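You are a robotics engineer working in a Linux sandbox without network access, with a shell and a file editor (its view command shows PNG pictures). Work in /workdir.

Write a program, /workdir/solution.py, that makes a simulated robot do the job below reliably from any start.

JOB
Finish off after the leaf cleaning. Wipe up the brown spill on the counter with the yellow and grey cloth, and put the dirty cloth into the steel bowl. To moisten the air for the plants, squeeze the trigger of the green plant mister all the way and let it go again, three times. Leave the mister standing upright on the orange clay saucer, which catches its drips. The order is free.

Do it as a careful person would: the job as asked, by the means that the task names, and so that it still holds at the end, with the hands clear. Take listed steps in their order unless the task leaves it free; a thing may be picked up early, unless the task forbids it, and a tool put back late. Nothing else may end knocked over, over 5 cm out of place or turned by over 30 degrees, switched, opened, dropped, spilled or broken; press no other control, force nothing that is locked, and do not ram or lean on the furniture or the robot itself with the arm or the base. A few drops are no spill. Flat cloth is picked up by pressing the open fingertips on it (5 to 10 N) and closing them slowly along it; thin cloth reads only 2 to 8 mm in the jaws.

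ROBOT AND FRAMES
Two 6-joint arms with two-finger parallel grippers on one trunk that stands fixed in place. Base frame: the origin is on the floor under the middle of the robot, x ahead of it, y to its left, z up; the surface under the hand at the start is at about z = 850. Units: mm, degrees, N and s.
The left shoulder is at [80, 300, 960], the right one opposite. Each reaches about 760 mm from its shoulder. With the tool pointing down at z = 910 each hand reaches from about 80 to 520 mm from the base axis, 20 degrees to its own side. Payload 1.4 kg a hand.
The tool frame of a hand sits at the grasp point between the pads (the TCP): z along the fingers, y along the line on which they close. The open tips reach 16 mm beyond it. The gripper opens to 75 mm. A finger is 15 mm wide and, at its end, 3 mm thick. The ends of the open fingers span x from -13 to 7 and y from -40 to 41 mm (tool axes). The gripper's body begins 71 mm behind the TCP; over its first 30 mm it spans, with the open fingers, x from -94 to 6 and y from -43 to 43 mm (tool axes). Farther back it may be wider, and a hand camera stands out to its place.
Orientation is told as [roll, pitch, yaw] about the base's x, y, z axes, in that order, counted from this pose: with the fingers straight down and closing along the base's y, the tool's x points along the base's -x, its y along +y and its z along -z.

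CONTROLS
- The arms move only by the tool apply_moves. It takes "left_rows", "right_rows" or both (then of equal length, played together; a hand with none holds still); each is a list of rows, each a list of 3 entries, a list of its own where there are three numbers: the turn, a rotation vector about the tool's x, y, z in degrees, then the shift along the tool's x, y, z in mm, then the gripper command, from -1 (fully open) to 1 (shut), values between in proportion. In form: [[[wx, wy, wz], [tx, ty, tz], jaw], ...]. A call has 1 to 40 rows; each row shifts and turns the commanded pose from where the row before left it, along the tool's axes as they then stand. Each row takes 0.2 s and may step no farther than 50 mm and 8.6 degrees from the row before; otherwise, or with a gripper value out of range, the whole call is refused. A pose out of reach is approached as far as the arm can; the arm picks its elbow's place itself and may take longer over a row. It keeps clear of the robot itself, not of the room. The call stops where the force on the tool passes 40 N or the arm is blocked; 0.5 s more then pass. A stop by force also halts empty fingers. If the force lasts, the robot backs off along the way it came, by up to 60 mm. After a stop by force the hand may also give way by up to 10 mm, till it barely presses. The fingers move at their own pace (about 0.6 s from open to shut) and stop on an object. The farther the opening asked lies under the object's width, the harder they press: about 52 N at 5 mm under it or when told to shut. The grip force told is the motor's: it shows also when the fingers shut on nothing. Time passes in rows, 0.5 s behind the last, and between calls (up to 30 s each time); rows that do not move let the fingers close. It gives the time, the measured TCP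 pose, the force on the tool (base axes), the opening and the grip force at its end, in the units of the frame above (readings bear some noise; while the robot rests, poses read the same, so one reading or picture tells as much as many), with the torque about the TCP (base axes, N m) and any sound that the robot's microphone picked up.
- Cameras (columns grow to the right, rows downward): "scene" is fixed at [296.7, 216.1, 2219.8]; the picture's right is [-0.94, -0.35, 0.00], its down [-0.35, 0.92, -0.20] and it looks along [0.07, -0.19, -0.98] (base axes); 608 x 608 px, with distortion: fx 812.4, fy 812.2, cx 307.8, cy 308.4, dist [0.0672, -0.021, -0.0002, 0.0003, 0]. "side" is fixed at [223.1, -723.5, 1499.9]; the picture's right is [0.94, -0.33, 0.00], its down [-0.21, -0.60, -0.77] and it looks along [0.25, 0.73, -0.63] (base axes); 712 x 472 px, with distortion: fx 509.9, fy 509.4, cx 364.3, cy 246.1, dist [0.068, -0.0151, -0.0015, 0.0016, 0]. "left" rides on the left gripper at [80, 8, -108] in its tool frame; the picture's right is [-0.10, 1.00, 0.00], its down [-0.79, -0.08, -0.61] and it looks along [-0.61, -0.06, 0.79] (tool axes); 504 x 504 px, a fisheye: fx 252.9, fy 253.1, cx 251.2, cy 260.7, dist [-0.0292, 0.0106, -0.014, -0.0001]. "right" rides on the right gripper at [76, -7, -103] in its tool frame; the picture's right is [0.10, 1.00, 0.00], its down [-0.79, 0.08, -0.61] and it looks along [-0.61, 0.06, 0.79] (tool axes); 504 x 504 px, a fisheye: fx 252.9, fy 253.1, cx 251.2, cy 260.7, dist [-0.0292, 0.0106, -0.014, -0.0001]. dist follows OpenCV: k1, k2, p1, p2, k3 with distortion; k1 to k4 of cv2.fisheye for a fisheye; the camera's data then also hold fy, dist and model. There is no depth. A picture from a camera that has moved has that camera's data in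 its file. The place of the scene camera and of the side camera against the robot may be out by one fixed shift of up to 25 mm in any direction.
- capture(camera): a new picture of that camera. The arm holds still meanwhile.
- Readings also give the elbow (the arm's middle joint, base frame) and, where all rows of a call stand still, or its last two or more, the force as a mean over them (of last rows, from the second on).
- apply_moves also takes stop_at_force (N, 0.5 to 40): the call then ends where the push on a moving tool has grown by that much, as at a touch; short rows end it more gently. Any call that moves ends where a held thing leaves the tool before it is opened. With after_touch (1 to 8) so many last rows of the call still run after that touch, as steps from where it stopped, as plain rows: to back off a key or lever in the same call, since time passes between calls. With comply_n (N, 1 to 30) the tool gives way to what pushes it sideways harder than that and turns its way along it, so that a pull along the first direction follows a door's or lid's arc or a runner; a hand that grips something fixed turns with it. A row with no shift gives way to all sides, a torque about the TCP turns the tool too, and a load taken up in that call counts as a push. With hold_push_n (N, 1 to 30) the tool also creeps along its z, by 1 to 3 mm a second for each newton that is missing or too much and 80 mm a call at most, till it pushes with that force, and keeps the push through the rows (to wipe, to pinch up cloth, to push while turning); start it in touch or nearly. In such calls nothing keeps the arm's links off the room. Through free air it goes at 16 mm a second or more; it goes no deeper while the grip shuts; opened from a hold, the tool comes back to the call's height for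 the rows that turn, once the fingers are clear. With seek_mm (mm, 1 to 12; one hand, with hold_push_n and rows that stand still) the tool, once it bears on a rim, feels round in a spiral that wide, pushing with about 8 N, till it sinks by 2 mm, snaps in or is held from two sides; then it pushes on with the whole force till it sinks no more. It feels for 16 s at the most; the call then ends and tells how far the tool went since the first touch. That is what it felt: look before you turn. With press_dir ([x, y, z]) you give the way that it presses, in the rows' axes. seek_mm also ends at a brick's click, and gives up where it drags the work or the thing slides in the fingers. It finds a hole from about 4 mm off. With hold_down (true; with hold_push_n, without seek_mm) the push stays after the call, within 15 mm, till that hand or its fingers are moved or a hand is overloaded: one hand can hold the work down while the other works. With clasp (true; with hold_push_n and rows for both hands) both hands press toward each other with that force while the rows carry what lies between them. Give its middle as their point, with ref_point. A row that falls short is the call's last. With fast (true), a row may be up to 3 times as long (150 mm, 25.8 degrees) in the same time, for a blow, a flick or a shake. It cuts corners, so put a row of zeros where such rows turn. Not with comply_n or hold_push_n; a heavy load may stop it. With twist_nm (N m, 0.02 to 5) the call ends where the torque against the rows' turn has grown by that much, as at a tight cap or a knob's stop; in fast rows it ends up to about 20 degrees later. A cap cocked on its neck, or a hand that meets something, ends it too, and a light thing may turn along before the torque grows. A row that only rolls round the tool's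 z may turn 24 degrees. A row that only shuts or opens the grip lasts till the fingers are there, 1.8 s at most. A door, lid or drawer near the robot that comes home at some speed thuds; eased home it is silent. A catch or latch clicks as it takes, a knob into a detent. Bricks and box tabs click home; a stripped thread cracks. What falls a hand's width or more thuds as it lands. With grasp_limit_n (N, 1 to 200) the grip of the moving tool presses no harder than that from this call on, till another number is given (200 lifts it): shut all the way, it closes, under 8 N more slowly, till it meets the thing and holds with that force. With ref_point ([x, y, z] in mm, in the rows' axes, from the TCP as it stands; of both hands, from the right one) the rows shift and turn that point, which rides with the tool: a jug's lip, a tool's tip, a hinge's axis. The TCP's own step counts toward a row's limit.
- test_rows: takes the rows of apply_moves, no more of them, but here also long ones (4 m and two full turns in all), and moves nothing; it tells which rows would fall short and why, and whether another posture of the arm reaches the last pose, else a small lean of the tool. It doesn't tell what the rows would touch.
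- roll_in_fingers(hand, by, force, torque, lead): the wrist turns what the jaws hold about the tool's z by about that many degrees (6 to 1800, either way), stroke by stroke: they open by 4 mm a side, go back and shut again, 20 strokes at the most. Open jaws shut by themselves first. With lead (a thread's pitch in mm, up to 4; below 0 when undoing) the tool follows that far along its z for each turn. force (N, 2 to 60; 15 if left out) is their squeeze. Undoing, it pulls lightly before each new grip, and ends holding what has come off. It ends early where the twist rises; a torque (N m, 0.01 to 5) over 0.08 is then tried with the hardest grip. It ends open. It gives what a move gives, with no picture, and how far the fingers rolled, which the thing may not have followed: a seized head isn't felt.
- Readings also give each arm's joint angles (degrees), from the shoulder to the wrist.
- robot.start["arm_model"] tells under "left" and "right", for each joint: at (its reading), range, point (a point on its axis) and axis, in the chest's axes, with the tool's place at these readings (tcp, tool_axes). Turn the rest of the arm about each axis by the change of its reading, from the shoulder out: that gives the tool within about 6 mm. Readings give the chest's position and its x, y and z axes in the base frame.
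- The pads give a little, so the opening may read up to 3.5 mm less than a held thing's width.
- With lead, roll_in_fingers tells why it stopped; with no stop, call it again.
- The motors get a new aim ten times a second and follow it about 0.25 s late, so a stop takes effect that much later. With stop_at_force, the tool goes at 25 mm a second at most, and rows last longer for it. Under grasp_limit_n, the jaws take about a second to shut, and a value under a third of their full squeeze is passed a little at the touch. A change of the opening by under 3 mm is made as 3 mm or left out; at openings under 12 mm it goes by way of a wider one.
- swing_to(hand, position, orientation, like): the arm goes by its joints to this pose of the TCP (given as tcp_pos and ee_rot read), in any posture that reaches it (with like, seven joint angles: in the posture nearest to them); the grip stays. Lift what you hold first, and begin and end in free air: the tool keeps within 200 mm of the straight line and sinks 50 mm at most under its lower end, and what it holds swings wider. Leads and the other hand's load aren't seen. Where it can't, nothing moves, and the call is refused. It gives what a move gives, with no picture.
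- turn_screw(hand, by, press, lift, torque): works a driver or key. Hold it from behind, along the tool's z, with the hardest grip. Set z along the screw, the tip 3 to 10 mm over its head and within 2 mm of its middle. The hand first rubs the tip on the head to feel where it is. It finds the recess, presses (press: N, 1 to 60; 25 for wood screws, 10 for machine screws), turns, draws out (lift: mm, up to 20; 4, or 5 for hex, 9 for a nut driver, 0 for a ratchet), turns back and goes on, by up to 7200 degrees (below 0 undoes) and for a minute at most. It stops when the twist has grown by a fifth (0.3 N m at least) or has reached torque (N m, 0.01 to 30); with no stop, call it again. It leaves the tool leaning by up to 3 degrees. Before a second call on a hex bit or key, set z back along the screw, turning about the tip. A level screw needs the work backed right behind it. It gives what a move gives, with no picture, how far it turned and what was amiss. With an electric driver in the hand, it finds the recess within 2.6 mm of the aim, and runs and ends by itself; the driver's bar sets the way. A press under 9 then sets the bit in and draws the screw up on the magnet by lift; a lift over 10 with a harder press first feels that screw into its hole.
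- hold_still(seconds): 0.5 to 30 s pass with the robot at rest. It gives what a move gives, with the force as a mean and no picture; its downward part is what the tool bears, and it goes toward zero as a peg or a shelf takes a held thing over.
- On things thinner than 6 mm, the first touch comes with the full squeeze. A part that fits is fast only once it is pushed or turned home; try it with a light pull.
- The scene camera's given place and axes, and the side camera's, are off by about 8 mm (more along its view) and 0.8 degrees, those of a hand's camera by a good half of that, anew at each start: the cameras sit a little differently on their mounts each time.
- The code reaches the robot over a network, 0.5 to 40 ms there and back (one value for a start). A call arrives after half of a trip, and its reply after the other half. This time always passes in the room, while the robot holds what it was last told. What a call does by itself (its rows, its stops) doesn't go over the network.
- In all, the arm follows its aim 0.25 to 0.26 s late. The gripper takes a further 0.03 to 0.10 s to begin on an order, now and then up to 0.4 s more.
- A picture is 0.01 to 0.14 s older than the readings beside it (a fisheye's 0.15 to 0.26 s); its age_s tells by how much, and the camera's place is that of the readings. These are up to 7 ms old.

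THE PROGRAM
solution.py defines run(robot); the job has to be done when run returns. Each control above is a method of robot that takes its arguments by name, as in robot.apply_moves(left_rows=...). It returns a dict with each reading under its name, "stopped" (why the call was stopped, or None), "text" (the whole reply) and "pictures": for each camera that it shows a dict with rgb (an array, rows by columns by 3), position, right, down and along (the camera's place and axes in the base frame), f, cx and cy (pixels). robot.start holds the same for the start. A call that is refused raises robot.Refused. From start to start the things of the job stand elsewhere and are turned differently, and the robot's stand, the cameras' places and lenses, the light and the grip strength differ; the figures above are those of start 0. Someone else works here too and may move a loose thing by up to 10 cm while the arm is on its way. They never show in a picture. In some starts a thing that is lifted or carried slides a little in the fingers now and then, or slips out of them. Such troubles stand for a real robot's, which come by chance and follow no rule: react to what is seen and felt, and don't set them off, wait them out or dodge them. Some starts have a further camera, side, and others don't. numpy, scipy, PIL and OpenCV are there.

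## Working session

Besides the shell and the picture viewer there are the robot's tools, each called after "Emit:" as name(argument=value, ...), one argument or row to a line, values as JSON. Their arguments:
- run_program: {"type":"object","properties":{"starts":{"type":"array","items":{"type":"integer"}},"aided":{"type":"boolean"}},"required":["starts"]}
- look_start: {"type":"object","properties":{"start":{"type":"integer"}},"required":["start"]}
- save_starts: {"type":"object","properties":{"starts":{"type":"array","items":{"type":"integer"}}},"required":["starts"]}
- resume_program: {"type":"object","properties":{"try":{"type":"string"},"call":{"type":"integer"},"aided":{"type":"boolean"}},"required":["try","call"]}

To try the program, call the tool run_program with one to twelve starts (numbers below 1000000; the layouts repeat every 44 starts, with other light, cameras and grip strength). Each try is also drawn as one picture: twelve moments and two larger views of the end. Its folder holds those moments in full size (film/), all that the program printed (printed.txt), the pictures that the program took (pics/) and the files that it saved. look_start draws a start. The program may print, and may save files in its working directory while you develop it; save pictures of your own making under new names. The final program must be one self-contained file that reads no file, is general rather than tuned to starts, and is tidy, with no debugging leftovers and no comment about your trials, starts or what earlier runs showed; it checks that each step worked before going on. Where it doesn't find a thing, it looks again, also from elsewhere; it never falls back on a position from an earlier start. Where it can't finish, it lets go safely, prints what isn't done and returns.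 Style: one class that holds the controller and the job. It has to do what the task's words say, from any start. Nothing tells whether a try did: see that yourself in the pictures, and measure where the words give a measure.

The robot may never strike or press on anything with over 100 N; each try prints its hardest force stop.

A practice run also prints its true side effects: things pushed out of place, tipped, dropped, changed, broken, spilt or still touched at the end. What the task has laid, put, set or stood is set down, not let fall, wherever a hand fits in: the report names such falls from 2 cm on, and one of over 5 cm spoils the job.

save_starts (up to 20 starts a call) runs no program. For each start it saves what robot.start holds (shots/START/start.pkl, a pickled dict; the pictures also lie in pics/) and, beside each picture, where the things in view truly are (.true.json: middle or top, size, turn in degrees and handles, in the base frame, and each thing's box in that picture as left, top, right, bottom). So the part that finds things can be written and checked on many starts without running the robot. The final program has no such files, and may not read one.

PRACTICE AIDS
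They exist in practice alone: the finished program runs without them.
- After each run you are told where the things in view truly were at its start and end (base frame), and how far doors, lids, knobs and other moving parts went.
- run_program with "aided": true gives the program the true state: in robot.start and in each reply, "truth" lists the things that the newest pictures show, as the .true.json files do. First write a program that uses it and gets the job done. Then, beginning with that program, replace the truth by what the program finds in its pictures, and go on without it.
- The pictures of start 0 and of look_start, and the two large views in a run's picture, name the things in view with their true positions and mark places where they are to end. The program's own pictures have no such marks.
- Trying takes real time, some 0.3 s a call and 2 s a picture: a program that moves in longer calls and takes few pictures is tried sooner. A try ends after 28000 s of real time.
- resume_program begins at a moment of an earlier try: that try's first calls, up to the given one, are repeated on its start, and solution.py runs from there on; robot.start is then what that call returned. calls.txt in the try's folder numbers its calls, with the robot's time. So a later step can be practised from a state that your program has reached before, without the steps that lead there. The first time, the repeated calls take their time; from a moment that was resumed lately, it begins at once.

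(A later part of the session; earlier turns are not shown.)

```bash
cd /workdir && cat src/30_models.py src/40_find.py
```

```text
    # ------------------------------------------------------------------- shapes

    @classmethod
    def mister_parts(cls):
        """The mister's green parts, its label and its white head: x toward the nozzle, z up from the foot."""
        green = [cls.lathe([(0, 30.5), (3, 33), (33, 33)], 32),
                 cls.lathe([(89, 33), (101, 33), (106, 31.8), (141.5, 12)], 32),
                 cls.lathe([(141.5, 12), (162, 12)]),
                 cls.lathe([(162, 14.5), (181, 14.5)]),
                 cls.lathe([(181, 10.5), (194, 10.5)]),
                 cls.prism([(31, 200), (39, 200), (46, 175), (39.5, 175)], 6),
                 cls.prism([(46, 175), (39.5, 175), (38.5, 155), (43.5, 155)], 6),
                 cls.prism([(44, 205), (57, 205), (57, 221), (44, 221)], 8)]
        label = [cls.lathe([(33, 33), (89, 33)], 32)]
        head = [cls.prism([(43, 203), (43, 221), (39, 223), (-26, 221), (-33, 215), (-37, 200),
                           (-17, 193), (11, 193)], 12),
                cls.prism([(-37, 200), (-40, 185), (-35, 178), (-17, 193)], 12)]
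        return green, label, head

    @staticmethod
    def finger_parts(opening):
        """The fingers in the tool frame, and the block that they stand on."""
        fingers = []
        face = opening / 2
        for side in (-1, 1):
            sections = [[[6, side * face, z], [6, side * (face + thick), z],
                         [back, side * face, z], [back, side * (face + 1), z]]
                        for z, back, thick in FINGER_SECTIONS]
            fingers += [np.array(a + b, float) for a, b in zip(sections, sections[1:])]
        block = np.array(list(itertools.product((-90, 8), (-25 - face, 25 + face), (-35, -70))), float)
        return fingers, [block]

    # ----------------------------------------------------------- finding things

    def plan_view(self, pic, image, height, unseen=0.0):
        """The image laid out on the plan, as if all in it were at this height over the counter."""
        pixels = self.project(pic, np.dstack([PLAN, np.full(PLAN.shape[:2], COUNTER + height)])).astype(np.float32)
        view = cv2.remap(image.astype(np.float32), pixels[..., 0], pixels[..., 1], cv2.INTER_LINEAR)
        view[~self.in_view(pic, pixels)] = unseen
        return view

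    def balanced(self, pic):
        """The picture's colours, scaled so that the bare counter has 1 in each."""
        if 'balanced' not in pic:
            rgb = cv2.GaussianBlur(pic['rgb'].astype(np.float32), (0, 0), 0.7)
            middle = (abs(PLAN[..., 0] - 600) < 230) & (abs(PLAN[..., 1]) < 300)
            colours = self.plan_view(pic, rgb, 0)[middle]
            light = colours.min(1)
            pale = colours[(light >= 0.6 * np.percentile(light, 90)) & (light >= 0.6 * colours.max(1))]
            pic['balanced'] = rgb / np.maximum(np.median(pale, 0) if len(pale) else rgb.mean((0, 1)), 1)
        return pic['balanced']

    @staticmethod
    def greenness(rgb):
        rgb = rgb.astype(np.float32)
        return rgb[..., 1] - 0.9 * rgb[..., 0] - 0.25 * rgb[..., 2]

    @staticmethod
    def blobs(mask, least_area):
        """The connected patches of a plan mask with at least that many square mm, largest first."""
        labels, count = ndimage.label(mask)
        areas = np.bincount(labels.ravel(), minlength=count + 1)[1:] * PLAN_STEP ** 2
        return [labels == 1 + i for i in np.argsort(-areas) if areas[i] >= least_area]

    def find_round(self, pic, image, height, radius, inner, outer):
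        """Middle and contrast of the circle where the image is highest just inside against just outside."""
        reach = int((radius + outer[1]) / PLAN_STEP) + 1
        beyond = np.hypot(*np.mgrid[-reach:reach + 1, -reach:reach + 1]) * PLAN_STEP - radius
        inside, outside = (((beyond >= low) & (beyond <= high)).astype(np.float32) for low, high in (inner, outer))
        score = cv2.filter2D(self.plan_view(pic, image, height), -1, inside / inside.sum() - outside / outside.sum(),
                             borderType=cv2.BORDER_REPLICATE)
        score[PLAN[..., 0] < 300] = 0
        peak = np.unravel_index(np.argmax(score), score.shape)
        top = (score > 0.93 * score[peak]) & (np.linalg.norm(PLAN - PLAN[peak], axis=-1) < 15)
        return np.r_[PLAN[top].mean(0), COUNTER] if top.any() else None, score[peak]

    def find_saucer(self, pic):
        red, green, _ = np.moveaxis(self.balanced(pic), -1, 0)
        orange = np.clip(((red - green) / (red + green + 0.1) - 0.08) / 0.12, 0, 1)
        middle, contrast = self.find_round(pic, orange, SAUCER_HEIGHT, SAUCER_RADIUS, (-12, -1), (1, 12))
        return middle if contrast > 0.35 else None

    def find_bowl(self, pic):
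        dark = np.clip((0.8 - self.balanced(pic).max(-1)) / 0.3, 0, 1)
        middle, contrast = self.find_round(pic, dark, BOWL_HEIGHT, BOWL_RADIUS, (-18, -7), (-4, 8))
        return middle if contrast > 0.3 else None

    def match_model(self, pic, layers, pose, ways, reach):
        """Slide a model along two ways, up to reach pixels, to where the picture speaks most for it.

        layers: from back to front, pairs of evidence (an image from -1 to 1, or None) and convex parts.
        Returns the evidence summed under the model, its mean, and the pose.
        """
        origin, axes = pose
        outlines = [[self.project(pic, part @ axes.T + origin) for part in parts] for _, parts in layers]
        corners = np.vstack(sum(outlines, []))
        low = np.floor(corners.min(0))
        size = np.minimum(np.ceil(corners.max(0) - low).astype(int) + 1, 900)
        canvas = np.zeros(size[::-1], np.uint8)
        for number, group in enumerate(outlines, 1):
            for outline in group:
                hull = cv2.convexHull(((outline - low) * 16).astype(np.int32))
                cv2.fillConvexPoly(canvas, hull, number, shift=4)
        score, area = 0, 1
        for number, (evidence, _) in enumerate(layers, 1):
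            if evidence is not None:
                window = cv2.warpAffine(evidence, np.c_[np.eye(2), reach - low], tuple(size + 2 * reach))
                score = score + cv2.matchTemplate(window, (canvas == number).astype(np.float32), cv2.TM_CCORR)
                area += (canvas == number).sum()
        _, total, _, place = cv2.minMaxLoc(score)
        middle = origin + 120 * axes[:, 2]
        rates = (self.project(pic, middle + ways) - self.project(pic, middle)).T
        return total, total / area, (origin + np.linalg.solve(rates, np.subtract(place, reach)) @ ways, axes)

    def match_mister(self, pic, pose, reach, head_only=False):
        """Match the mister, or just its head and nozzle, in a picture from above."""
        if 'green' not in pic:
            pic['green'] = np.clip((self.greenness(self.balanced(pic)) - 0.02) / 0.12, -1, 1)
            blue = self.balanced(pic)[..., 2]
            around = cv2.medianBlur((100 * np.where(blue < 0.7, 0.95, np.minimum(blue, 2))).astype(np.uint8), 61) / 100
            pic['white'] = np.clip((blue / around - 1.1) / 0.1, -1, 1).astype(np.float32)
        body, label, head = self.mister_parts()
        top = self.prism([(43, 219), (39, 223), (-26, 221), (-31, 217)], 11)
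        layers = [(pic['green'], body[:1]), (None, label), (pic['green'], body[1:-1]),
                  (pic['green'], body[-1:]), (None, head), (pic['white'], [top])]
        return self.match_model(pic, layers[3:] if head_only else layers, pose, np.eye(3)[:2], reach)

    def find_mister(self, pic):
        """Pose of the upright mister in a picture from above, or None."""
        green = self.plan_view(pic, self.greenness(self.balanced(pic)), 100) > 0.1
        matches = [self.match_mister(pic, (np.r_[PLAN[blob].mean(0), COUNTER], self.turn(yaw * UP)), 25)
                   for blob in self.blobs(green, 600)[:3] for yaw in range(0, 360, 12)]
        if not matches:
            return None
        foot, axes = max(matches, key=lambda match: match[0])[2]
        _, share, pose = max((self.match_mister(pic, (foot, self.turn(yaw * UP) @ axes), 5)
                              for yaw in range(-10, 11, 2)), key=lambda match: match[0])
        self.dbg = share
        return pose if share > 0.5 else None

    def find_leaves(self, pic):
        """On the plan, how far each place is from the plants' leaves; None till the mister can be told from them."""
        if self.mister is None:
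            return None
        red, green, blue = np.moveaxis(cv2.GaussianBlur(self.balanced(pic), (0, 0), 1.5), -1, 0)
        leafy = self.plan_view(pic, (green > 1.12 * red + 0.01) & (green > 1.03 * blue), LEAF_HEIGHT) > 0.5
        leafy &= np.linalg.norm(PLAN - self.mister[0][:2], axis=-1) > 110
        leafy = ndimage.binary_opening(ndimage.binary_closing(leafy, iterations=2), iterations=3)
        return ndimage.distance_transform_edt(~leafy) * PLAN_STEP if leafy.any() else None

    def find_cloth(self, pic):
        """Plan points of the cloth's yellow face, or None."""
        red, green, blue = np.moveaxis(self.balanced(pic), -1, 0)
        yellow = (np.minimum(red, green) - blue > 0.15 * green + 0.05) & (green > 0.95 * red) & (red > 0.7 * green)
        patches = self.blobs(self.plan_view(pic, yellow, 10) > 0.5, 2500)
        return PLAN[patches[0]] if patches else None

    def brownness(self, pic):
        """On the plan, how much browner than the bare counter each place is; not a number where it is hidden."""
        red, green, blue = np.moveaxis(self.plan_view(pic, self.balanced(pic), 0), -1, 0)
        warmth = (red - blue) / (red + blue + 0.05)
        redness = (red - green) / (red + green + 0.05)
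        plain = (green > 0.4) & (redness > 0.1 * warmth - 0.03) & (redness < 0.5 * warmth + 0.03)
        plain &= (warmth > -0.08) & (warmth < 0.27)
        return np.where(plain, warmth, np.nan)

    def find_spill(self, pic):
        """Plan mask of the spill with the drops round it, or None."""
        brown = ndimage.binary_opening(self.brownness(pic) > 0.06) & (PLAN[..., 0] > 300)
        patches = self.blobs(ndimage.binary_opening(brown, iterations=3), 900)
        return brown & ndimage.binary_dilation(patches[0], iterations=10) if patches else None
```

```bash
cd /workdir && cat src/50_arm.py
```

```text
    # ------------------------------------------------------------ the arm's shape

    def joints(self, hand, pose):
        """A point on each joint's axis and the axes for one tool pose or many, and about how many mm are to spare."""
        position, axes = pose
        ahead = axes[..., 2]
        wrist = position - axes @ WRIST_TO_TCP
        outward = self.unit((wrist - self.base[hand]) * LEVEL)
        side = np.cross(UP, outward)
        link = self.unit(ahead - side * self.dot(ahead, side))
        shoulder, bend = self.base[hand] + SHOULDER_OFFSET * outward, wrist - WRIST_LINK * link
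        line = self.unit(bend - shoulder)
        span = self.dot(bend - shoulder, line)
        part = (UPPER_ARM ** 2 - FOREARM ** 2 + span ** 2) / (2 * span)
        elbow = shoulder + part * line + np.sqrt(np.maximum(UPPER_ARM ** 2 - part ** 2, 0)) * np.cross(line, side)
        forearm = self.unit(bend - elbow)
        nod = np.degrees(np.arctan2(self.dot(np.cross(forearm, link), side), self.dot(forearm, link))) - 13.8
        sway = np.degrees(np.arcsin(np.clip(self.dot(ahead, side), -1, 1)))
        roll = np.degrees(np.arctan2(self.dot(axes[..., 0], side), self.dot(axes[..., 1], side)))
        slack = UPPER_ARM + FOREARM - span
        spare = np.min([slack, 3 * slack - 11, self.dot(bend - shoulder, outward) - 20, span - 150,
                        2 * (88 - abs(nod)), 2 * (80 - abs(sway)), 2 * (115 - abs(roll))], axis=0)
        return (np.array(np.broadcast_arrays(self.base[hand], shoulder, elbow, bend, wrist, wrist)),
                np.array(np.broadcast_arrays(UP, side, side, side, np.cross(link, side), ahead)), spare[..., 0])

    def jacobian(self, hand, pose):
        """The tool's shift (mm) and turn (radians) for a radian of each joint."""
        points, axes, _ = self.joints(hand, pose)
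        return np.hstack([np.cross(axes, pose[0] - points), axes]).T

    def joint_way(self, hand, start, goal):
        """How far each joint turns between two poses near each other."""
        twist = np.r_[goal[0] - start[0], np.radians(self.turn_vector(goal[1] @ start[1].T))]
        weights = np.array([1, 1, 1, 200, 200, 200])
        jacobian = self.jacobian(hand, goal) * weights[:, None]
        return np.linalg.solve(jacobian.T @ jacobian + 400 * np.eye(6), jacobian.T @ (twist * weights))

    @staticmethod
    def from_post(points, foot, radius, height):
        """Distances from an upright cylinder."""
        beside = np.linalg.norm((points - foot)[..., :2], axis=-1) - radius
        beyond = points[..., 2] - foot[2] - height
        return np.hypot(np.maximum(beside, 0), np.maximum(beyond, 0)) + np.minimum(np.maximum(beside, beyond), 0)

    def from_bowl(self, points):
        """Distances from the bowl's wall."""
        radius, height = np.linalg.norm((points - self.bowl)[..., :2], axis=-1), points[..., 2] - COUNTER - BOWL_HEIGHT
        return np.where(height > 0, np.hypot(radius - BOWL_RADIUS, height),
                        abs(np.hypot(radius, 0.95 * height) - BOWL_RADIUS))

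    def from_mister(self, points):
        """Distances from the mister's bottle and from the box round its head and trigger."""
        foot, axes = self.mister
        beyond = abs((points - foot) @ axes - [8, 0, 180]) - [50, 15, 45]
        head = np.linalg.norm(np.maximum(beyond, 0), axis=-1) + np.minimum(beyond.max(-1), 0)
        return np.minimum(head, self.from_post(points, foot, BOTTLE_RADIUS, 130))

    def from_leaves(self, points):
        cells = (points[..., :2] - PLAN[0, 0]) / PLAN_STEP
        beyond = abs(points[..., 2] - COUNTER - LEAF_HEIGHT) - LEAF_SPREAD
        return np.hypot(self.sample(self.leaves, cells[..., ::-1]), np.maximum(beyond, 0))

    def stretch(self, start, end, shares):
        """Positions and axes at these shares of the straight way between two poses."""
        return (start[0] + np.outer(shares, end[0] - start[0]),
                self.turn(np.outer(shares, self.turn_vector(end[1] @ start[1].T))) @ start[1])

    def between(self, poses, step, turn=7.0):
        """Poses along the straight lines through the given ones, without the first."""
        filled = []
        for start, end in zip(poses, poses[1:]):
            angle = np.linalg.norm(self.turn_vector(end[1] @ start[1].T))
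            count = int(np.ceil(max(1, np.linalg.norm(end[0] - start[0]) / step, angle / turn)))
            filled += zip(*self.stretch(start, end, np.arange(1, count + 1) / count))
        return filled

    def trace(self, poses):
        """Positions and axes close together along a path."""
        pieces = [self.stretch(start, end, np.linspace(0, 1, 13)) for start, end in zip(poses, poses[1:] or poses)]
        return tuple(np.concatenate(part) for part in zip(*pieces))

    def room(self, hand, path, with_mister=True, dip=0.0):
        """At each pose of a traced path, how far the arm keeps from its limits and, sunk by dip, from everything."""
        positions, axes = path
        joints, spare = self.joints(hand, path)[0], self.joints(hand, self.as_read(hand, path))[2]
        shares = np.linspace(0, 1, 9)[1:, None, None]
        points = np.concatenate([*(a + shares * (b - a) for a, b in zip(joints[1:4], joints[2:5])),
                                 positions + np.einsum('pij,bj->bpi', axes, HAND_BALLS[:, :3])]) - dip * UP
        over_counter = (points[..., 0] > 250) & (np.linalg.norm(points - positions, axis=-1) > 75)
        gaps = [np.where(over_counter, points[..., 2] - COUNTER, 500)]
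        if self.bowl is not None:
            gaps.append(self.from_bowl(points))
        if self.saucer is not None:
            gaps.append(self.from_post(points, self.saucer, SAUCER_RADIUS, SAUCER_HEIGHT))
        if self.leaves is not None:
            gaps.append(self.from_leaves(points))
        if self.mister is not None and with_mister:
            gaps.append(self.from_mister(points))
        gaps = np.min(gaps, axis=0) - np.r_[ARM_RADII, HAND_BALLS[:, 3]][:, None]
        return np.minimum(gaps.min(0), 10 + 2 * spare)

    def ease(self, hand, poses, with_mister=True, enough=30):
        """The least room along a path, in mm up to enough."""
        return min(enough, self.room(hand, self.trace(poses), with_mister).min())

    @staticmethod
    def way_cost(positions, room, per_mm):
        """A smooth cost for a path's length and for each stretch of it with less than about 30 mm of room."""
        lengths = np.linalg.norm(np.gradient(positions, axis=0), axis=1)
        return 6 * np.logaddexp.reduce(np.r_[-5, np.log((1 + lengths) / 350) - room / 6]) + per_mm * lengths.sum()

    # ------------------------------------------------------------------- moving

    def read_pose(self, hand):
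        return self.readings[hand + '_tcp_pos'] + self.offset[hand], self.attitude(*self.readings[hand + '_ee_rot'])

    def as_read(self, hand, pose, sign=1):
        """What the hand reads at one true pose or many; with a sign of -1, the other way round."""
        position, axes = pose
        pitch, roll = sign * self.slant[hand]
        side = np.cross(UP, self.unit((position - axes @ WRIST_TO_TCP - self.base[hand]) * LEVEL))
        return position, self.turn(pitch * side) @ axes @ self.turn(roll * UP)

    def pose(self, hand):
        return self.as_read(hand, self.read_pose(hand), -1)

    def lag(self, hand):
        return np.linalg.norm(self.command[hand][0] - self.pose(hand)[0])

    def send(self, hand, commands, openings):
        rows = [[self.turn_vector(axes.T @ next_axes).tolist(), (axes.T @ (next_position - position)).tolist(),
                 float(np.clip(1 - 2 * opening / FULL_OPENING, -1, 1))]
                for (position, axes), (next_position, next_axes), opening
                in zip([self.command[hand], *commands], commands, openings)]
        reply = self.robot.apply_moves(**{hand + '_rows': rows})
        self.readings.update(reply)
        self.command[hand], self.opening[hand] = commands[-1], openings[-1]
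        return reply

    def play(self, hand, commands, openings=None):
        """Send the hand through these commanded poses, a row each; returns the last reply."""
        openings = [self.opening[hand]] * len(commands) if openings is None else openings
        for first in range(0, len(commands), 40):
            reply = self.send(hand, commands[first:first + 40], openings[first:first + 40])
            if reply['stopped'] or 'out of reach' in reply['text']:
                self.resync(hand, reply['stopped'] or '')
                break
        return reply

    def resync(self, hand, stop):
        """Take it that the hand is told to be where it has come to rest."""
        self.trim[hand][:] = 0
        if self.load[hand] < 1 or 'left the tool' in stop:
            self.load[hand] = 0.0
        if stop and self.load[hand]:
            # A stop lets the arm sink under its load, perhaps onto something, so the load is taken up again first.
            self.command[hand], (position, axes) = self.read_pose(hand), self.pose(hand)
            commands = self.between([self.command[hand], self.aim(hand, (position + 10 * UP, axes))], 25)
            self.send(hand, commands, [self.opening[hand]] * len(commands))
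        self.command[hand] = self.aim(hand, self.pose(hand))

    def aim(self, hand, pose, sliding=np.zeros(6)):
        """The command that brings the soft arm to a pose, against its load and its joints' friction."""
        position, tool = pose = self.as_read(hand, pose)
        points, axes, _ = self.joints(hand, pose)
        angles = self.trim[hand] + self.load[hand] * SOFTNESS * self.jacobian(hand, pose)[2] + STICKING * sliding
        for point, axis, angle in zip(points[::-1], axes[::-1], angles[::-1]):
            spin = self.turn(np.degrees(angle) * axis)
            position, tool = point + spin @ (position - point), spin @ tool
        return position, tool

    def reachable(self, hand, pose, slack=2.5):
        """The pose, drawn in as far as it takes to leave the arm that many mm short of straight."""
        points, _, _ = self.joints(hand, self.as_read(hand, pose))
        span = points[3] - points[1]
        return pose[0] - max(0, np.linalg.norm(span) + slack - UPPER_ARM - FOREARM) * self.unit(span), pose[1]

    def move(self, hand, *poses, step=40):
        """Take the hand along straight lines through the poses; tells whether it went unhindered."""
        path = [self.pose(hand), *(self.reachable(hand, pose) for pose in self.between([self.pose(hand), *poses], 60, 20))]
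        sliding = np.clip(self.joint_way(hand, path[-2], path[-1]) / np.radians(0.15), -1, 1)
        commands = [self.command[hand], *(self.aim(hand, pose) for pose in path[1:-1]), self.aim(hand, path[-1], sliding)]
        return not self.play(hand, self.between(commands, step))['stopped']

    def learn_trim(self, hand, pose):
        """Correct the next commands for how far the hand has come to rest from this pose."""
        rest = self.joint_way(hand, self.pose(hand), self.reachable(hand, pose))
        self.trim[hand] += 0.7 * rest / max(1, abs(rest).max() / 0.025)

    def settle(self, hand, pose, within=1.5, tries=4, step=40):
        """Move to a pose and correct what is left."""
        pose = self.reachable(hand, pose)
        for _ in range(tries):
            if not self.move(hand, pose, step=step) or np.linalg.norm(self.pose(hand)[0] - pose[0]) < within:
                return
            self.learn_trim(hand, pose)
            if self.lag(hand) > LONGEST_LAG:
                return

    def set_opening(self, hand, opening, rows=1, rest=0):
        """Open or shut the fingers on the spot; tells whether that went unhindered."""
        openings = [*np.linspace(self.opening[hand], opening, rows + 1)[1:], *[opening] * rest]
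        return not self.play(hand, [self.command[hand]] * len(openings), openings)['stopped']

    def tool_pose(self, position, tilt, yaw):
        """The tool leaning by tilt from straight down, its fingers pointing toward yaw."""
        return np.array(position, float), self.attitude(0, -tilt, yaw)

    @staticmethod
    def yaw_of(axes):
        return np.degrees(np.arctan2(-axes[0, 1], axes[1, 1]))

    @staticmethod
    def tilt_of(axes):
        return np.degrees(np.arccos(np.clip(-axes[2, 2], -1, 1)))

    def bearing(self, hand, place):
        return np.degrees(np.arctan2(*(place[:2] - self.base[hand][:2])[::-1]))

    def parking(self, hand):
        yaw = 15 if hand == LEFT else -40
        place = self.base[hand] + self.turn(yaw * UP) @ [260, 0, 0]
        return self.tool_pose([*place[:2], COUNTER + 230], 50, yaw)

    def follow(self, hand, way, step=40):
        """Go along a way leg by leg, with a look after each; tells whether nothing came between."""
        poses = self.between([self.pose(hand), *way], step, 15)
        for leg in np.array_split(np.arange(len(poses)), np.ceil(len(poses) / 6)):
            if not self.move(hand, *(poses[i] for i in leg), step=step) or self.things_moved():
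                return False
            if self.load[hand] and self.pose(hand)[0][2] < poses[leg[-1]][0][2]:
                self.learn_trim(hand, poses[leg[-1]])
        return True

    def clear_way(self, hand, goal):
        """Poses that take the empty hand to a goal, clear of things."""
        def above(pose, height, back):
            yaw, tilt = self.yaw_of(pose[1]), self.tilt_of(pose[1])
            place = pose[0] - self.turn(yaw * UP) @ [back, 0, 0]
            place[2] = max(place[2], COUNTER + height)
            return self.reachable(hand, self.tool_pose(place, np.clip(tilt, 0.7 * height - 85, 70), yaw), EASY_SLACK)

        start = self.pose(hand)
        ways = [[goal]] + [[above(start, height, leave), above(goal, height, arrive), goal]
                           for height, leave, arrive in itertools.product((150, 210, 270), (0, 60), (0, 60))]
        ways += [[above(goal, height, arrive), goal] for height in (150, 210, 270) for arrive in (0, 60)]

        def cost(way):
            path = self.trace([start, *way])
            return self.way_cost(path[0], self.room(hand, path), 0.005)

        way = min(ways, key=cost)
        if self.ease(hand, [start, *way]) < min(5, self.ease(hand, [start]), self.ease(hand, [goal])) - 8:
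            raise Unfinished(f'the {hand} hand has no clear way')
        self.trim[hand][:] = 0
        return way

    def travel(self, hand, goal):
        if not self.move(hand, *self.clear_way(hand, goal)):
            raise Unfinished(f'the {hand} hand met something on its way')

    def park(self, hand):
        position, axes = self.pose(hand)
        if np.linalg.norm(position - self.parking(hand)[0]) > 25:
            if position[2] < COUNTER + 100:
                raised = self.tool_pose([*position[:2], COUNTER + 150], max(self.tilt_of(axes), 12), self.yaw_of(axes))
                self.move(hand, raised, step=25)
            self.travel(hand, self.parking(hand))

    def shift_frame(self, hand, shift):
        """Learn that the hand is that far from where it was thought; the other one is taken to be alike till it is known."""
        self.placed.add(hand)
        for each in HANDS:
            if each == hand or each not in self.placed:
                self.offset[each] = self.offset[each] + shift
                self.base[each] = self.base[each] + shift
                self.command[each] = (self.command[each][0] + shift, self.command[each][1])

    @staticmethod
    def other(hand):
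        return RIGHT if hand == LEFT else LEFT

    # ------------------------------------------------------------------ looking

    def look(self, camera):
        if camera in HANDS:
            # A hand's picture is older than its readings, so the arm has to be at rest for a while.
            self.readings.update(self.robot.hold_still(seconds=0.5))
        return self.take_in(camera, self.robot.capture(camera=camera))

    def take_in(self, camera, reply):
        """A camera's picture from a reply, placed in the frame that things are kept in."""
        pic = dict(reply['pictures'][camera])
        pic['position'] = np.array(pic['position'], float)
        if camera in HANDS:
            pic['position'] += self.offset[camera]
            self.correct_mount(camera, pic)
        return pic

    def views(self):
        """Pictures of the counter, from ever more places."""
        yield self.look('scene')
        for hand in HANDS:
            self.park(hand)
        yield self.look('scene')
        if 'side' in self.robot.start['pictures']:
            yield self.look('side')
        for hand, yaw in ((LEFT, -30), (RIGHT, 30)):
            self.travel(hand, self.tool_pose(self.base[hand] + self.turn(yaw * UP) @ [330, 0, 220], 50, yaw))
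            pic = self.look(hand)
            self.park(hand)
            yield pic

    def refresh(self, pic, *names):
        """Update those of these things that the picture shows; returns the others."""
        missing = []
        for name in names:
            found = getattr(self, 'find_' + name)(pic)
            if found is None:
                missing.append(name)
            else:
                setattr(self, name, found)
        return missing

    def survey(self, *names):
        """Find these things anew, and on the way whatever else stands about."""
        for pic in self.views():
            if pic.get('model') != 'fisheye':
                self.refresh(pic, *{'bowl', 'saucer', 'mister'}.difference(names))
            names = self.refresh(pic, *names)
            if not names:
                return
        raise Unfinished('could not find the ' + ' and the '.join(names))

    def things_moved(self):
        """Look from above; tells whether the bowl, the saucer or the standing mister is somewhere else now."""
        def places():
            return [self.bowl, self.saucer, None if self.mister is None else self.collar(self.mister)]

        before, mister = places(), self.mister
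        self.refresh(self.look('scene'), 'bowl', 'saucer', *(['mister'] if self.hold is None else []))
        shifts = [0 if old is None else np.linalg.norm(new - old) for old, new in zip(before, places())]
        note('   shifts', np.round(shifts))
        if mister is not None and shifts[2] < 15:
            self.mister = mister
        return max(shifts) >= 15

    def correct_mount(self, hand, pic):
        """Place a hand's camera by the open fingers that it sees."""
        position, axes = self.read_pose(hand)
        camera_axes = np.array([pic['right'], pic['down'], pic['along']]).T
        self.mount.setdefault(hand, (axes.T @ (pic['position'] - position), axes.T @ camera_axes))
        fingers, block = self.finger_parts(FULL_OPENING)
        layers = [(-pic['rgb'].mean(2), fingers), (None, block)]
        for shift in itertools.product((0, -8, 8), repeat=2):
            if self.mount_share[hand] > 0.95 or self.readings[hand + '_opening'] < FULL_OPENING - 1.5:
                break
            (origin, seen), share, _ = self.fit_model(pic, layers, (position + camera_axes[:, :2] @ shift, axes),
                                                      [4, 4, 4, 0.4, 0.4, 0.4], [12, 6, 3, 2])
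            if share > max(0.6, self.mount_share[hand]):
                self.mount[hand] = (seen.T @ (pic['position'] - origin), seen.T @ camera_axes)
                self.mount_share[hand] = share
        position, axes = self.pose(hand)
        pic['position'] = position + axes @ self.mount[hand][0]
        pic['right'], pic['down'], pic['along'] = (axes @ self.mount[hand][1]).T
```

```bash
cd /workdir && cat src/60_mister.py
```

```text
    # --------------------------------------------------------------- the mister

    def search_mister(self, pic, green):
        """Roughly where a hand's camera shows the mister, some way from its last known place."""
        body, label, _ = self.mister_parts()
        evidence = np.clip(green / np.percentile(pic['rgb'][..., 1], 80) / 0.06 - 1.3, -1, 1).astype(np.float32)
        foot, axes = self.mister
        ahead = self.unit((foot - pic['position']) * LEVEL)
        ways = np.array([np.cross(UP, ahead), UP])
        for reach, depths in ((70, (-40, -20, 0, 20, 40)), (12, (-10, 0, 10))):
            foot = max((self.match_model(pic, [(None, label), (evidence, body)], (foot + depth * ahead, axes), ways, reach)
                        for depth in depths), key=lambda match: match[0])[2][0]
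        return foot

    def sight_mister(self, hand):
        """The mister's pose as the hand's camera shows it near its last known place, or None."""
        pic = self.look(hand)
        green = self.greenness(pic['rgb'])
        body, label, head = self.mister_parts()
        position, axes = self.pose(hand)
        hidden = [part @ axes.T + position for part in sum(self.finger_parts(self.readings[hand + '_opening']), [])]
        middle = np.array([0, 0, 150.0])
        layers = [(green, [part - middle for part in body]), (None, [part - middle for part in label + head])]
        foot, stand = self.mister
        upright = self.turn(np.degrees(np.cross(stand[:, 2], UP))) @ stand
        guesses = [self.mister, (foot, upright), *((foot + 12 * way, stand) for way in np.vstack([axes.T, -axes.T]))]
        if np.linalg.norm(self.collar(self.mister) - position) > 80:
            guesses.insert(0, (self.search_mister(pic, green), stand))
        fits = []
        for foot, stand in guesses:
            fits.append(self.fit_model(pic, layers, (foot + stand @ middle, stand),
                                       [15, 15, 15, 5, 5, 3], [16, 10, 6, 3, 2], hidden))
            if fits[-1][1] > 0.85:
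                break
        (origin, axes), share, strength = max(fits, key=lambda fit: fit[1])
        self.dbg = (pic, share, strength, (origin - axes @ middle, axes), hidden)
        return (origin - axes @ middle, axes) if share > 0.6 and axes[2, 2] > 0.92 else None

    def grip_on(self, mister, yaw, place, back=0.0):
        """Tool pose for a grip from the side at this yaw against the mister, or that far before it."""
        foot, axes = mister
        forward, height, rise = place
        tool = axes @ self.attitude(0, -90 - rise, yaw)
        return foot + axes @ ([forward, 0, height] - self.turn(yaw * UP) @ [back, 0, 0]) - tool @ EDGE_POINT, tool

    def grip_room(self, hand, mister, yaw, place, back=STAND_OFF):
        return self.ease(hand, [self.grip_on(mister, yaw, place, each) for each in (back, 0)], with_mister=False)

    def choose_grip(self, hand, mister, place):
        """The merit and the yaw against the mister of this hand's best grip."""
        return max((self.grip_room(hand, mister, side + skew, place) - 0.7 * abs(skew), side + skew)
                   for side in (-90, 90) for skew in (-12, -6, 0, 6, 12))

    @staticmethod
    def collar(mister):
        return mister[0] + 160 * mister[1][:, 2]

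    def straighten(self, hand, seen):
        """Learn the hand's slant from the mister, which it sees standing upright; returns that as it would see it now."""
        position, axes = self.pose(hand)
        ways = np.array([self.joints(hand, (position, axes))[1][1], axes[:, 2]]) * LEVEL
        self.slant[hand] += np.linalg.solve(ways @ ways.T + 0.03 * np.eye(2), ways @ np.degrees(np.cross(UP, seen[1][:, 2])))
        spin = self.pose(hand)[1] @ axes.T
        note('   slant', self.slant[hand])
        return position + spin @ (seen[0] - position), spin @ seen[1]

    def adopt(self, hand, seen):
        """Set the hand's frame by the mister, which it sees where it is known to stand."""
        shift = self.collar(self.mister) - self.collar(seen)
        self.shift_frame(hand, shift)
        self.mister = seen[0] + shift, seen[1]

    def approach_mister(self, hand, yaw, place, opening, daring):
        """Bring the fingers to just before the mister; tells whether it was found there, with the room foreseen.

        daring: by how many mm more than usual the room may turn out less.
        """
        self.opening[hand] = FULL_OPENING
        least_room = min(self.grip_room(hand, self.mister, yaw, place) - 6, 14) - daring
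        if not self.follow(hand, self.clear_way(hand, self.grip_on(self.mister, yaw, place, STAND_OFF))):
            return False
        seen = self.sight_mister(hand)
        if seen is None or np.linalg.norm(self.collar(seen) - self.collar(self.mister)) > 70:
            return False
        self.adopt(hand, self.straighten(hand, seen))
        self.opening[hand] = opening
        for back in (62, 32):
            if self.grip_room(hand, self.mister, yaw, place, back) < least_room:
                return False
            self.settle(hand, self.grip_on(self.mister, yaw, place, back), within=2.5, tries=3, step=20)
            seen = self.sight_mister(hand)
            if seen is None or np.linalg.norm(self.collar(seen) - self.collar(self.mister)) > 18:
                return False
            self.adopt(hand, self.straighten(hand, seen))
        return not self.things_moved()

    def enclose_mister(self, hand, yaw, place):
        """Set the fingers on both sides of the collar, their sloping upper edge at the height of the trigger's knee."""
        for attempt in range(6):
            position = self.pose(hand)[0]
            goal = self.grip_on(self.mister, yaw, place)
            sink, aside, deeper = (position - goal[0]) @ goal[1]
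            if abs(aside) < 3.5 and abs(sink) < 5 and abs(deeper) < 6 and abs(EDGE_SLOPE * deeper - sink) < 2.2 + 0.3 * attempt:
                return True
            if deeper < -15:
                self.settle(hand, self.grip_on(self.mister, yaw, place, 12), within=2, tries=3, step=10)
            self.settle(hand, goal, within=1.5, tries=2, step=8)
            seen = self.sight_mister(hand)
            if seen is None or np.linalg.norm(self.collar(seen) - self.collar(self.mister)) > 8:
                return False
            self.adopt(hand, seen)
        return False

    def withdraw(self, hand):
        """Draw the fingers back from the mister and raise them, as far from it as the things behind the hand allow."""
        pose = position, axes = self.pose(hand)
        ahead = self.unit(axes[:, 2] * LEVEL)
        lead = (self.collar(self.mister) - position) @ ahead - 40 * abs(self.mister[1][:, 0] @ ahead)
        ways = [(gap, self.way_out(hand, pose, lead + 14 - gap, tilt))
                for gap, tilt in itertools.product((38, 30, 22, 14, 8), (90, 110))]
        gap, way = max(ways, key=lambda way: min(way[0], 10 + self.ease(hand, way[1], with_mister=False)))
        note('   way out', gap, round(lead), round(self.tilt_of(way[-1][1])), self.room(hand, self.trace([pose, *way]), False)[::3].round())
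        self.move(hand, *way, step=15)

    def way_out(self, hand, pose, lead, tilt=110):
        """Poses that lead back and up from the mister's collar, which is by lead farther ahead than in a grip."""
        position, axes = pose
        ahead = self.unit(axes[:, 2] * LEVEL)
        raised = self.turn(min(0, self.tilt_of(axes) - tilt) * axes[:, 1]) @ axes
        return [self.reachable(hand, (position - max(0, back - lead) * ahead + rise * UP, tool), EASY_SLACK)
                for back, rise, tool in ((12, 0, axes), (42, 22, axes), (50, 100, raised))]

    def squeeze(self, hand):
        """Pull the trigger and let it go; tells whether it went all the way."""
        position, axes = self.command[hand]
        # The hand follows the trigger, so that the bottle stays where it stands.
        commands = [(position - 7 * share * self.mister[1][:, 0], axes) for share in np.linspace(0, 1, 5)]
        openings = np.linspace(FULL_OPENING, 30, 5)
        shut, back = [1, 2, 3, 4, 4, 4, 4, 4], [3, 2, 1, 0, 0, 0, 0]
        reply = self.play(hand, [commands[i] for i in shut], openings[shut])
        note('   squeezed', reply[hand + '_opening'], reply[hand + '_gripper_force'])
        self.play(hand, [commands[i] for i in back], openings[back])
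        return 'click' in reply['text'] or (44 < reply[hand + '_opening'] < 53 and reply[hand + '_gripper_force'] > 15)

    def await_mister(self, hand):
        """Look till the mister no longer rocks; tells whether it was seen standing."""
        for _ in range(5):
            seen = self.sight_mister(hand)
            if seen is None:
                return False
            if seen[1][:, 2] @ self.mister[1][:, 2] > np.cos(np.radians(2.5)):
                self.mister = seen
                return True
            self.robot.hold_still(seconds=2)
        return False

    def mist(self):
        for attempt in range(8):
            if self.squeezes == SQUEEZES:
                return
            self.survey('mister')
            (merit, yaw), hand = max(((self.choose_grip(each, self.mister, TRIGGER_GRIP), each) for each in (LEFT, RIGHT)),
                                     key=lambda choice: choice[0][0] + 15 * (choice[1] == LEFT))
            if merit < -20:
                raise Unfinished('the trigger is out of reach')
            self.park(self.other(hand))
            if not self.approach_mister(hand, yaw, TRIGGER_GRIP, FULL_OPENING, 5 * attempt):
                self.back_away(hand)
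                continue
            while self.squeezes < SQUEEZES and self.enclose_mister(hand, yaw, TRIGGER_GRIP) and self.squeeze(hand):
                self.squeezes += 1
                if not self.await_mister(hand):
                    break
            self.withdraw(hand)
        if self.squeezes < SQUEEZES:
            raise Unfinished(f'the trigger was squeezed only {self.squeezes} times')

    def back_away(self, hand):
        if np.linalg.norm(self.pose(hand)[0] - self.collar(self.mister)) < 90:
            self.withdraw(hand)

    def held_at(self, hold, foot, yaw, lean=0):
        """Tool pose that has the held mister with its foot there; hold is its pose in the tool frame."""
        tool = self.attitude(0, -90, yaw)
        tipped = self.turn(-lean * tool[:, 1])
        tool = tipped @ self.turn(np.degrees(np.cross(tool @ hold[1][:, 2], UP))) @ tool
        return foot + 160 * tipped[:, 2] + 33 * np.sin(np.radians(lean)) * UP - tool @ self.collar(hold), tool

    def planned_hold(self, yaw, place):
        position, axes = self.grip_on((np.zeros(3), np.eye(3)), yaw, place)
        return -position @ axes, axes.T

    def stance_pose(self, hand, hold, spot, stance, height=0.0):
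        """Tool pose with the mister on or over a spot; a stance is a yaw, how far short of the spot, and a lean."""
        yaw, short, lean = stance
        return self.held_at(hold, spot - short * self.unit((spot - self.base[hand]) * LEVEL) + height * UP, yaw, lean)

    def over_spot(self, hand, hold, spot, stance):
        return self.reachable(hand, self.stance_pose(hand, hold, spot, stance, COUNTER + CARRY_HEIGHT - spot[2]), EASY_SLACK)

    def stance_merit(self, hand, hold, spot, stance):
        over, down = self.over_spot(hand, hold, spot, stance), self.stance_pose(hand, hold, spot, stance)
        way_out = self.way_out(hand, down, 160 * np.sin(np.radians(stance[2])))
        room = self.ease(hand, [over, down, *way_out], with_mister=False, enough=27)
        return room - 0.4 * stance[1] - 0.7 * stance[2] - 0.03 * abs(stance[0])

    def stances(self, hand, hold, spot):
        """Merits and stances with which the held mister can be stood on a spot and let go, best first."""
        choices = [max((self.stance_merit(hand, hold, spot, (yaw, *stretch)), (yaw, *stretch))
                       for yaw in yaws for stretch in STRETCHES)
                   for yaws in self.bearing(hand, spot) + np.arange(-70, 71, 10).reshape(5, 3)]
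        return [choice for choice in sorted(choices, reverse=True) if choice[0] >= max(choices)[0] - 12]

    def adjusted_stance(self, hand, spot, stance):
        """This stance, or another at its yaw that serves much better."""
        return max(((stance[0], *stretch) for stretch in STRETCHES),
                   key=lambda each: self.stance_merit(hand, self.hold, spot, each) + 5 * (each == stance))

    def carry_way(self, hand, hold, spot, stances):
        """The stance and the poses of the best way to over this spot, no higher than the bowl makes it."""
        start = self.pose(hand)
        first = np.r_[(start[0] + start[1] @ self.collar(hold))[:2], 0, self.yaw_of(start[1]), 0]
        scale = np.array([20, 20, 20, 10, 5])

        def poses(values, end):
            return [*(self.held_at(hold, [x, y, COUNTER + height], yaw, lean)
                      for x, y, height, yaw, lean in values.reshape(3, 5) * scale), end]

        def cost(values, end):
            positions, axes = self.trace([start, *poses(values, end)])
            bottle = positions + axes @ (hold[0] + 100 * hold[1][:, 2])
            room = np.minimum(self.from_post(bottle, self.bowl, BOWL_RADIUS, 200) - BOTTLE_RADIUS,
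                              self.room(hand, (positions, axes), with_mister=False, dip=LOADED_DIP))
            _, _, heights, yaws, leans = (values.reshape(3, 5) * scale).T
            turning = (np.diff(np.r_[first[3], yaws]) ** 2).sum()
            return self.way_cost(positions, room, 0.02) + 0.03 * heights.sum() + 0.1 * leans.sum() + 0.002 * turning

        lowest = CARRY_HEIGHT + LOADED_DIP / 2
        bounds = np.array([(300, 900), (-500, 300), (lowest, 130), (-90, 90), (0, 14)]) / scale[:, None]
        ways = []
        for (merit, stance), height in itertools.product(stances[:3], (lowest, 115)):
            end = self.over_spot(hand, hold, spot, stance)
            guess = first + np.outer([0.1, 0.5, 0.9], np.r_[spot[:2], 0, stance[0], stance[2]] - first)
            guess[:, 2] = height
            best = optimize.minimize(cost, (guess / scale).ravel(), (end,), 'L-BFGS-B', bounds=np.tile(bounds, (3, 1)),
                                     options={'maxiter': 15, 'eps': 0.02})
            ways.append((merit - best.fun, stance, poses(best.x, end)))
        return max(ways, key=lambda way: way[0])[1:]

    def gripping(self, hand):
        return 17 < self.readings[hand + '_opening'] < 34

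    def follow_hold(self, hand):
        if self.hold is not None:
            position, axes = self.pose(hand)
            self.mister = position + axes @ self.hold[0], axes @ self.hold[1]

    def check_hold(self, hand):
        """Look how the mister sits in the fingers now; tells whether it was seen."""
        self.follow_hold(hand)
        seen = self.sight_mister(hand)
        if seen is not None:
            position, axes = self.pose(hand)
            self.mister, self.hold = seen, (axes.T @ (seen[0] - position), axes.T @ seen[1])
        return seen is not None

    def bear(self, hand, weight, pose, step=12):
        self.load[hand] = weight
        return self.move(hand, pose, step=step)

    def lift_mister(self, hand):
        """Shut the fingers on the collar and take the weight; tells whether the mister is held."""
        self.set_opening(hand, 0, rows=5, rest=3)
        if not (self.gripping(hand) and self.check_hold(hand)):
            return False
        self.mister = self.straighten(hand, self.mister)
        position, axes = self.pose(hand)
        self.bear(hand, MISTER_WEIGHT, (position, axes))
        self.settle(hand, (position + CARRY_HEIGHT * UP, axes), within=3, tries=3, step=16)
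        return self.gripping(hand)

    def stand_mister(self, hand, goal):
        """Lower the mister till something bears it; tells whether that was at the height it should be."""
        self.settle(hand, (goal[0] + 8 * UP, goal[1]), within=3, tries=2, step=14)
        self.trim[hand][:] = 0
        self.bear(hand, 0.0, goal, step=7)
        note('   too high by', self.pose(hand)[0] - goal[0])
        return self.pose(hand)[0][2] < goal[0][2] + 13

    def let_go_mister(self, hand):
        """Open the fingers, shift them till the mister neither leans nor hangs on them, and draw them back."""
        self.trim[hand][:] = 0
        self.bear(hand, 0.0, self.pose(hand), step=8)
        self.follow_hold(hand)
        self.hold = None
        self.set_opening(hand, self.readings[hand + '_opening'] - 5)
        self.set_opening(hand, COLLAR_OPENING, rows=4, rest=2)
        for _ in range(8):
            self.mister = self.sight_mister(hand) or self.mister
            position, axes = self.pose(hand)
            sink, aside, deeper = EDGE_POINT - (self.mister[0] + 165 * self.mister[1][:, 2] - position) @ axes
            too_high = EDGE_SLOPE * deeper - sink
            if deeper < -25 or (too_high < 5 and abs(aside) < 4.5):
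                break
            self.settle(hand, (position - aside * axes[:, 1] - max(0, too_high) * UP, axes), within=2.5, tries=2, step=8)
        self.withdraw(hand)

    def spoilt_hold(self, hand, first_hold, spot):
        """Whether the mister has slid in the fingers so far that a new grip serves much better at this spot."""
        if np.linalg.norm(self.collar(self.hold) - self.collar(first_hold)) < 7:
            return False
        merit, first_merit = (self.stances(hand, hold, spot)[0][0] for hold in (self.hold, first_hold))
        return merit < min(first_merit - 10, 0)

    def carry_mister(self, hand, first_hold, staging=None):
        """Carry the held mister to the saucer, or to a staging spot and its stance, and stand it there."""
        stance = None
        for _ in range(12):
            self.check_hold(hand)
            if not self.gripping(hand):
                return
            pic = self.look('scene')
            self.refresh(pic, 'saucer', 'bowl')
            self.place_by_head(hand, pic)
            spot = self.saucer + SAUCER_FLOOR * UP
            if staging is None and first_hold is not None and self.spoilt_hold(hand, first_hold, spot):
                staging, stance = self.staging_place(hand, self.hold, hand), None
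            spot = spot if staging is None else staging[0]
            if stance is None or np.linalg.norm((self.mister[0] - spot)[:2]) > 50:
                stances = self.stances(hand, self.hold, spot) if staging is None else [(30, staging[1])]
                note('   stances', [(round(m), np.round(s)) for m, s in stances])
                stance, way = self.carry_way(hand, self.hold, spot, stances)
                self.follow(hand, way, step=20)
                continue
            if staging is None:
                stance = self.adjusted_stance(hand, spot, stance)
            over = self.over_spot(hand, self.hold, spot, stance)
            distance = np.linalg.norm((over[0] - self.pose(hand)[0])[:2])
            note('   over', np.round(stance), round(self.stance_merit(hand, self.hold, spot, stance)), self.pose(hand)[0] - over[0], round(distance), 'lag', round(self.lag(hand)))
            if distance < (6 if self.lag(hand) < LONGEST_LAG else 10):
                if self.stand_mister(hand, self.stance_pose(hand, self.hold, spot, stance)):
                    return
                self.load[hand] = MISTER_WEIGHT
            self.settle(hand, over, within=3, tries=3, step=20)
        if self.gripping(hand):
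            self.stand_aside(hand)

    def stand_aside(self, hand):
        """Stand the held mister on the counter where it is, or beside the saucer toward the middle of the counter."""
        position, axes = self.pose(hand)
        foot, yaw = (position + axes @ self.collar(self.hold)) * LEVEL + COUNTER * UP, self.yaw_of(axes)
        if np.linalg.norm(foot - self.saucer) < SAUCER_RADIUS + 50:
            feet = [self.saucer + self.turn(angle * UP) @ [SAUCER_RADIUS + 50, 0, 0] for angle in range(60, 181, 20)]
            foot = max(feet, key=lambda spot: min(self.ease(hand, [self.held_at(self.hold, spot, yaw)], with_mister=False),
                                                  np.linalg.norm(spot - self.bowl) - BOWL_RADIUS - 40))
            self.bear(hand, MISTER_WEIGHT, self.held_at(self.hold, foot + CARRY_HEIGHT * UP, yaw))
        self.stand_mister(hand, self.held_at(self.hold, foot, yaw))

    def place_by_head(self, hand, pic):
        """Set the hand's frame by the held mister's head, where this picture from above shows it."""
        _, share, pose = self.match_mister(pic, self.mister, 14, head_only=True)
        note('   head', '%.2f' % share, pose[0] - self.mister[0])
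        if share > 0.5:
            self.shift_frame(hand, pose[0] - self.mister[0])
            self.mister = pose

    def staging_place(self, hand, hold, taker):
        """A spot and a stance where this hand can stand the mister so that the taker gets a good grip on it."""
        choices = []
        for x, y, yaw in itertools.product(range(590, 750, 30), range(-120, 130, 30), range(-30, 31, 15)):
            foot = np.array([x, y, COUNTER])
            gaps = [np.linalg.norm(foot - self.saucer) - SAUCER_RADIUS, np.linalg.norm(foot - self.bowl) - BOWL_RADIUS]
            if self.cloth is not None:
                gaps.append(np.linalg.norm(self.cloth - foot[:2], axis=1).min() - 25)
            if self.spill is not None:
                gaps.append(np.linalg.norm(PLAN[self.spill] - foot[:2], axis=1).min())
            pose = self.held_at(hold, foot, yaw)
            merit = min(min(gaps) - 40, 2 * self.joints(hand, self.as_read(hand, pose))[2])
            if merit > 10:
                merit = min(merit, self.ease(hand, [pose, *self.way_out(hand, pose, 0)], with_mister=False),
                            *(self.choose_grip(taker, (foot, pose[1] @ hold[1]), place)[0] for place in COLLAR_GRIPS))
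                way = np.linalg.norm((foot - self.mister[0])[:2])
                choices.append((merit - 0.02 * way - 0.05 * abs(yaw), foot, (yaw, 0, 0)))
        if not choices:
            raise Unfinished('there is no place to hand the mister over')
        return max(choices, key=lambda choice: choice[0])[1:]

    def on_saucer(self):
        return np.linalg.norm((self.mister[0] - self.saucer)[:2]) < 27

    def leaving_merit(self, hand, yaw, place):
        """How well the mister can be left on the saucer from this grip."""
        return self.stances(hand, self.planned_hold(yaw, place), self.saucer + SAUCER_FLOOR * UP)[0][0]

    def plan_placing(self, daring):
        """The next grip on the collar: its hand, yaw and place, and its staging if the other hand is to go on from there."""
        plans = []
        for hand, place in itertools.product(HANDS, COLLAR_GRIPS):
            taking, yaw = self.choose_grip(hand, self.mister, place)
            helping, helper_yaw = self.choose_grip(self.other(hand), self.mister, COLLAR_GRIPS[0])
            leaving = self.leaving_merit(hand, yaw, place)
            note('   plan', hand, np.round([taking, helping, leaving]))
            plans += [(leaving + min(taking, 25), False, hand, yaw, place),
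                      (leaving + min(helping, 25) - 3 - daring, True, self.other(hand), helper_yaw, COLLAR_GRIPS[0])]
        merit, staged, hand, yaw, place = max(plans)
        if merit < -70:
            raise Unfinished('the mister or the saucer is out of reach')
        return hand, yaw, place, self.staging_place(hand, self.planned_hold(yaw, place), self.other(hand)) if staged else None

    def place_mister(self):
        for attempt in range(10):
            self.survey('mister', 'saucer')
            if self.on_saucer():
                return
            self.refresh(self.look('scene'), 'cloth')
            hand, yaw, place, staging = self.plan_placing(4 * attempt)
            self.park(self.other(hand))
            if not self.approach_mister(hand, yaw, place, COLLAR_OPENING, 4 * attempt):
                self.back_away(hand)
                continue
            if staging is None:
                place = max(COLLAR_GRIPS, key=lambda each: self.leaving_merit(hand, yaw, each)
                            + min(self.grip_room(hand, self.mister, yaw, each, 32), 25))
                note('   place', place)
            if self.enclose_mister(hand, yaw, place) and self.lift_mister(hand):
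                self.carry_mister(hand, self.planned_hold(yaw, place) if attempt < 5 else None, staging)
            self.let_go_mister(hand)
            self.park(hand)
        raise Unfinished('the mister is not on the saucer')
```

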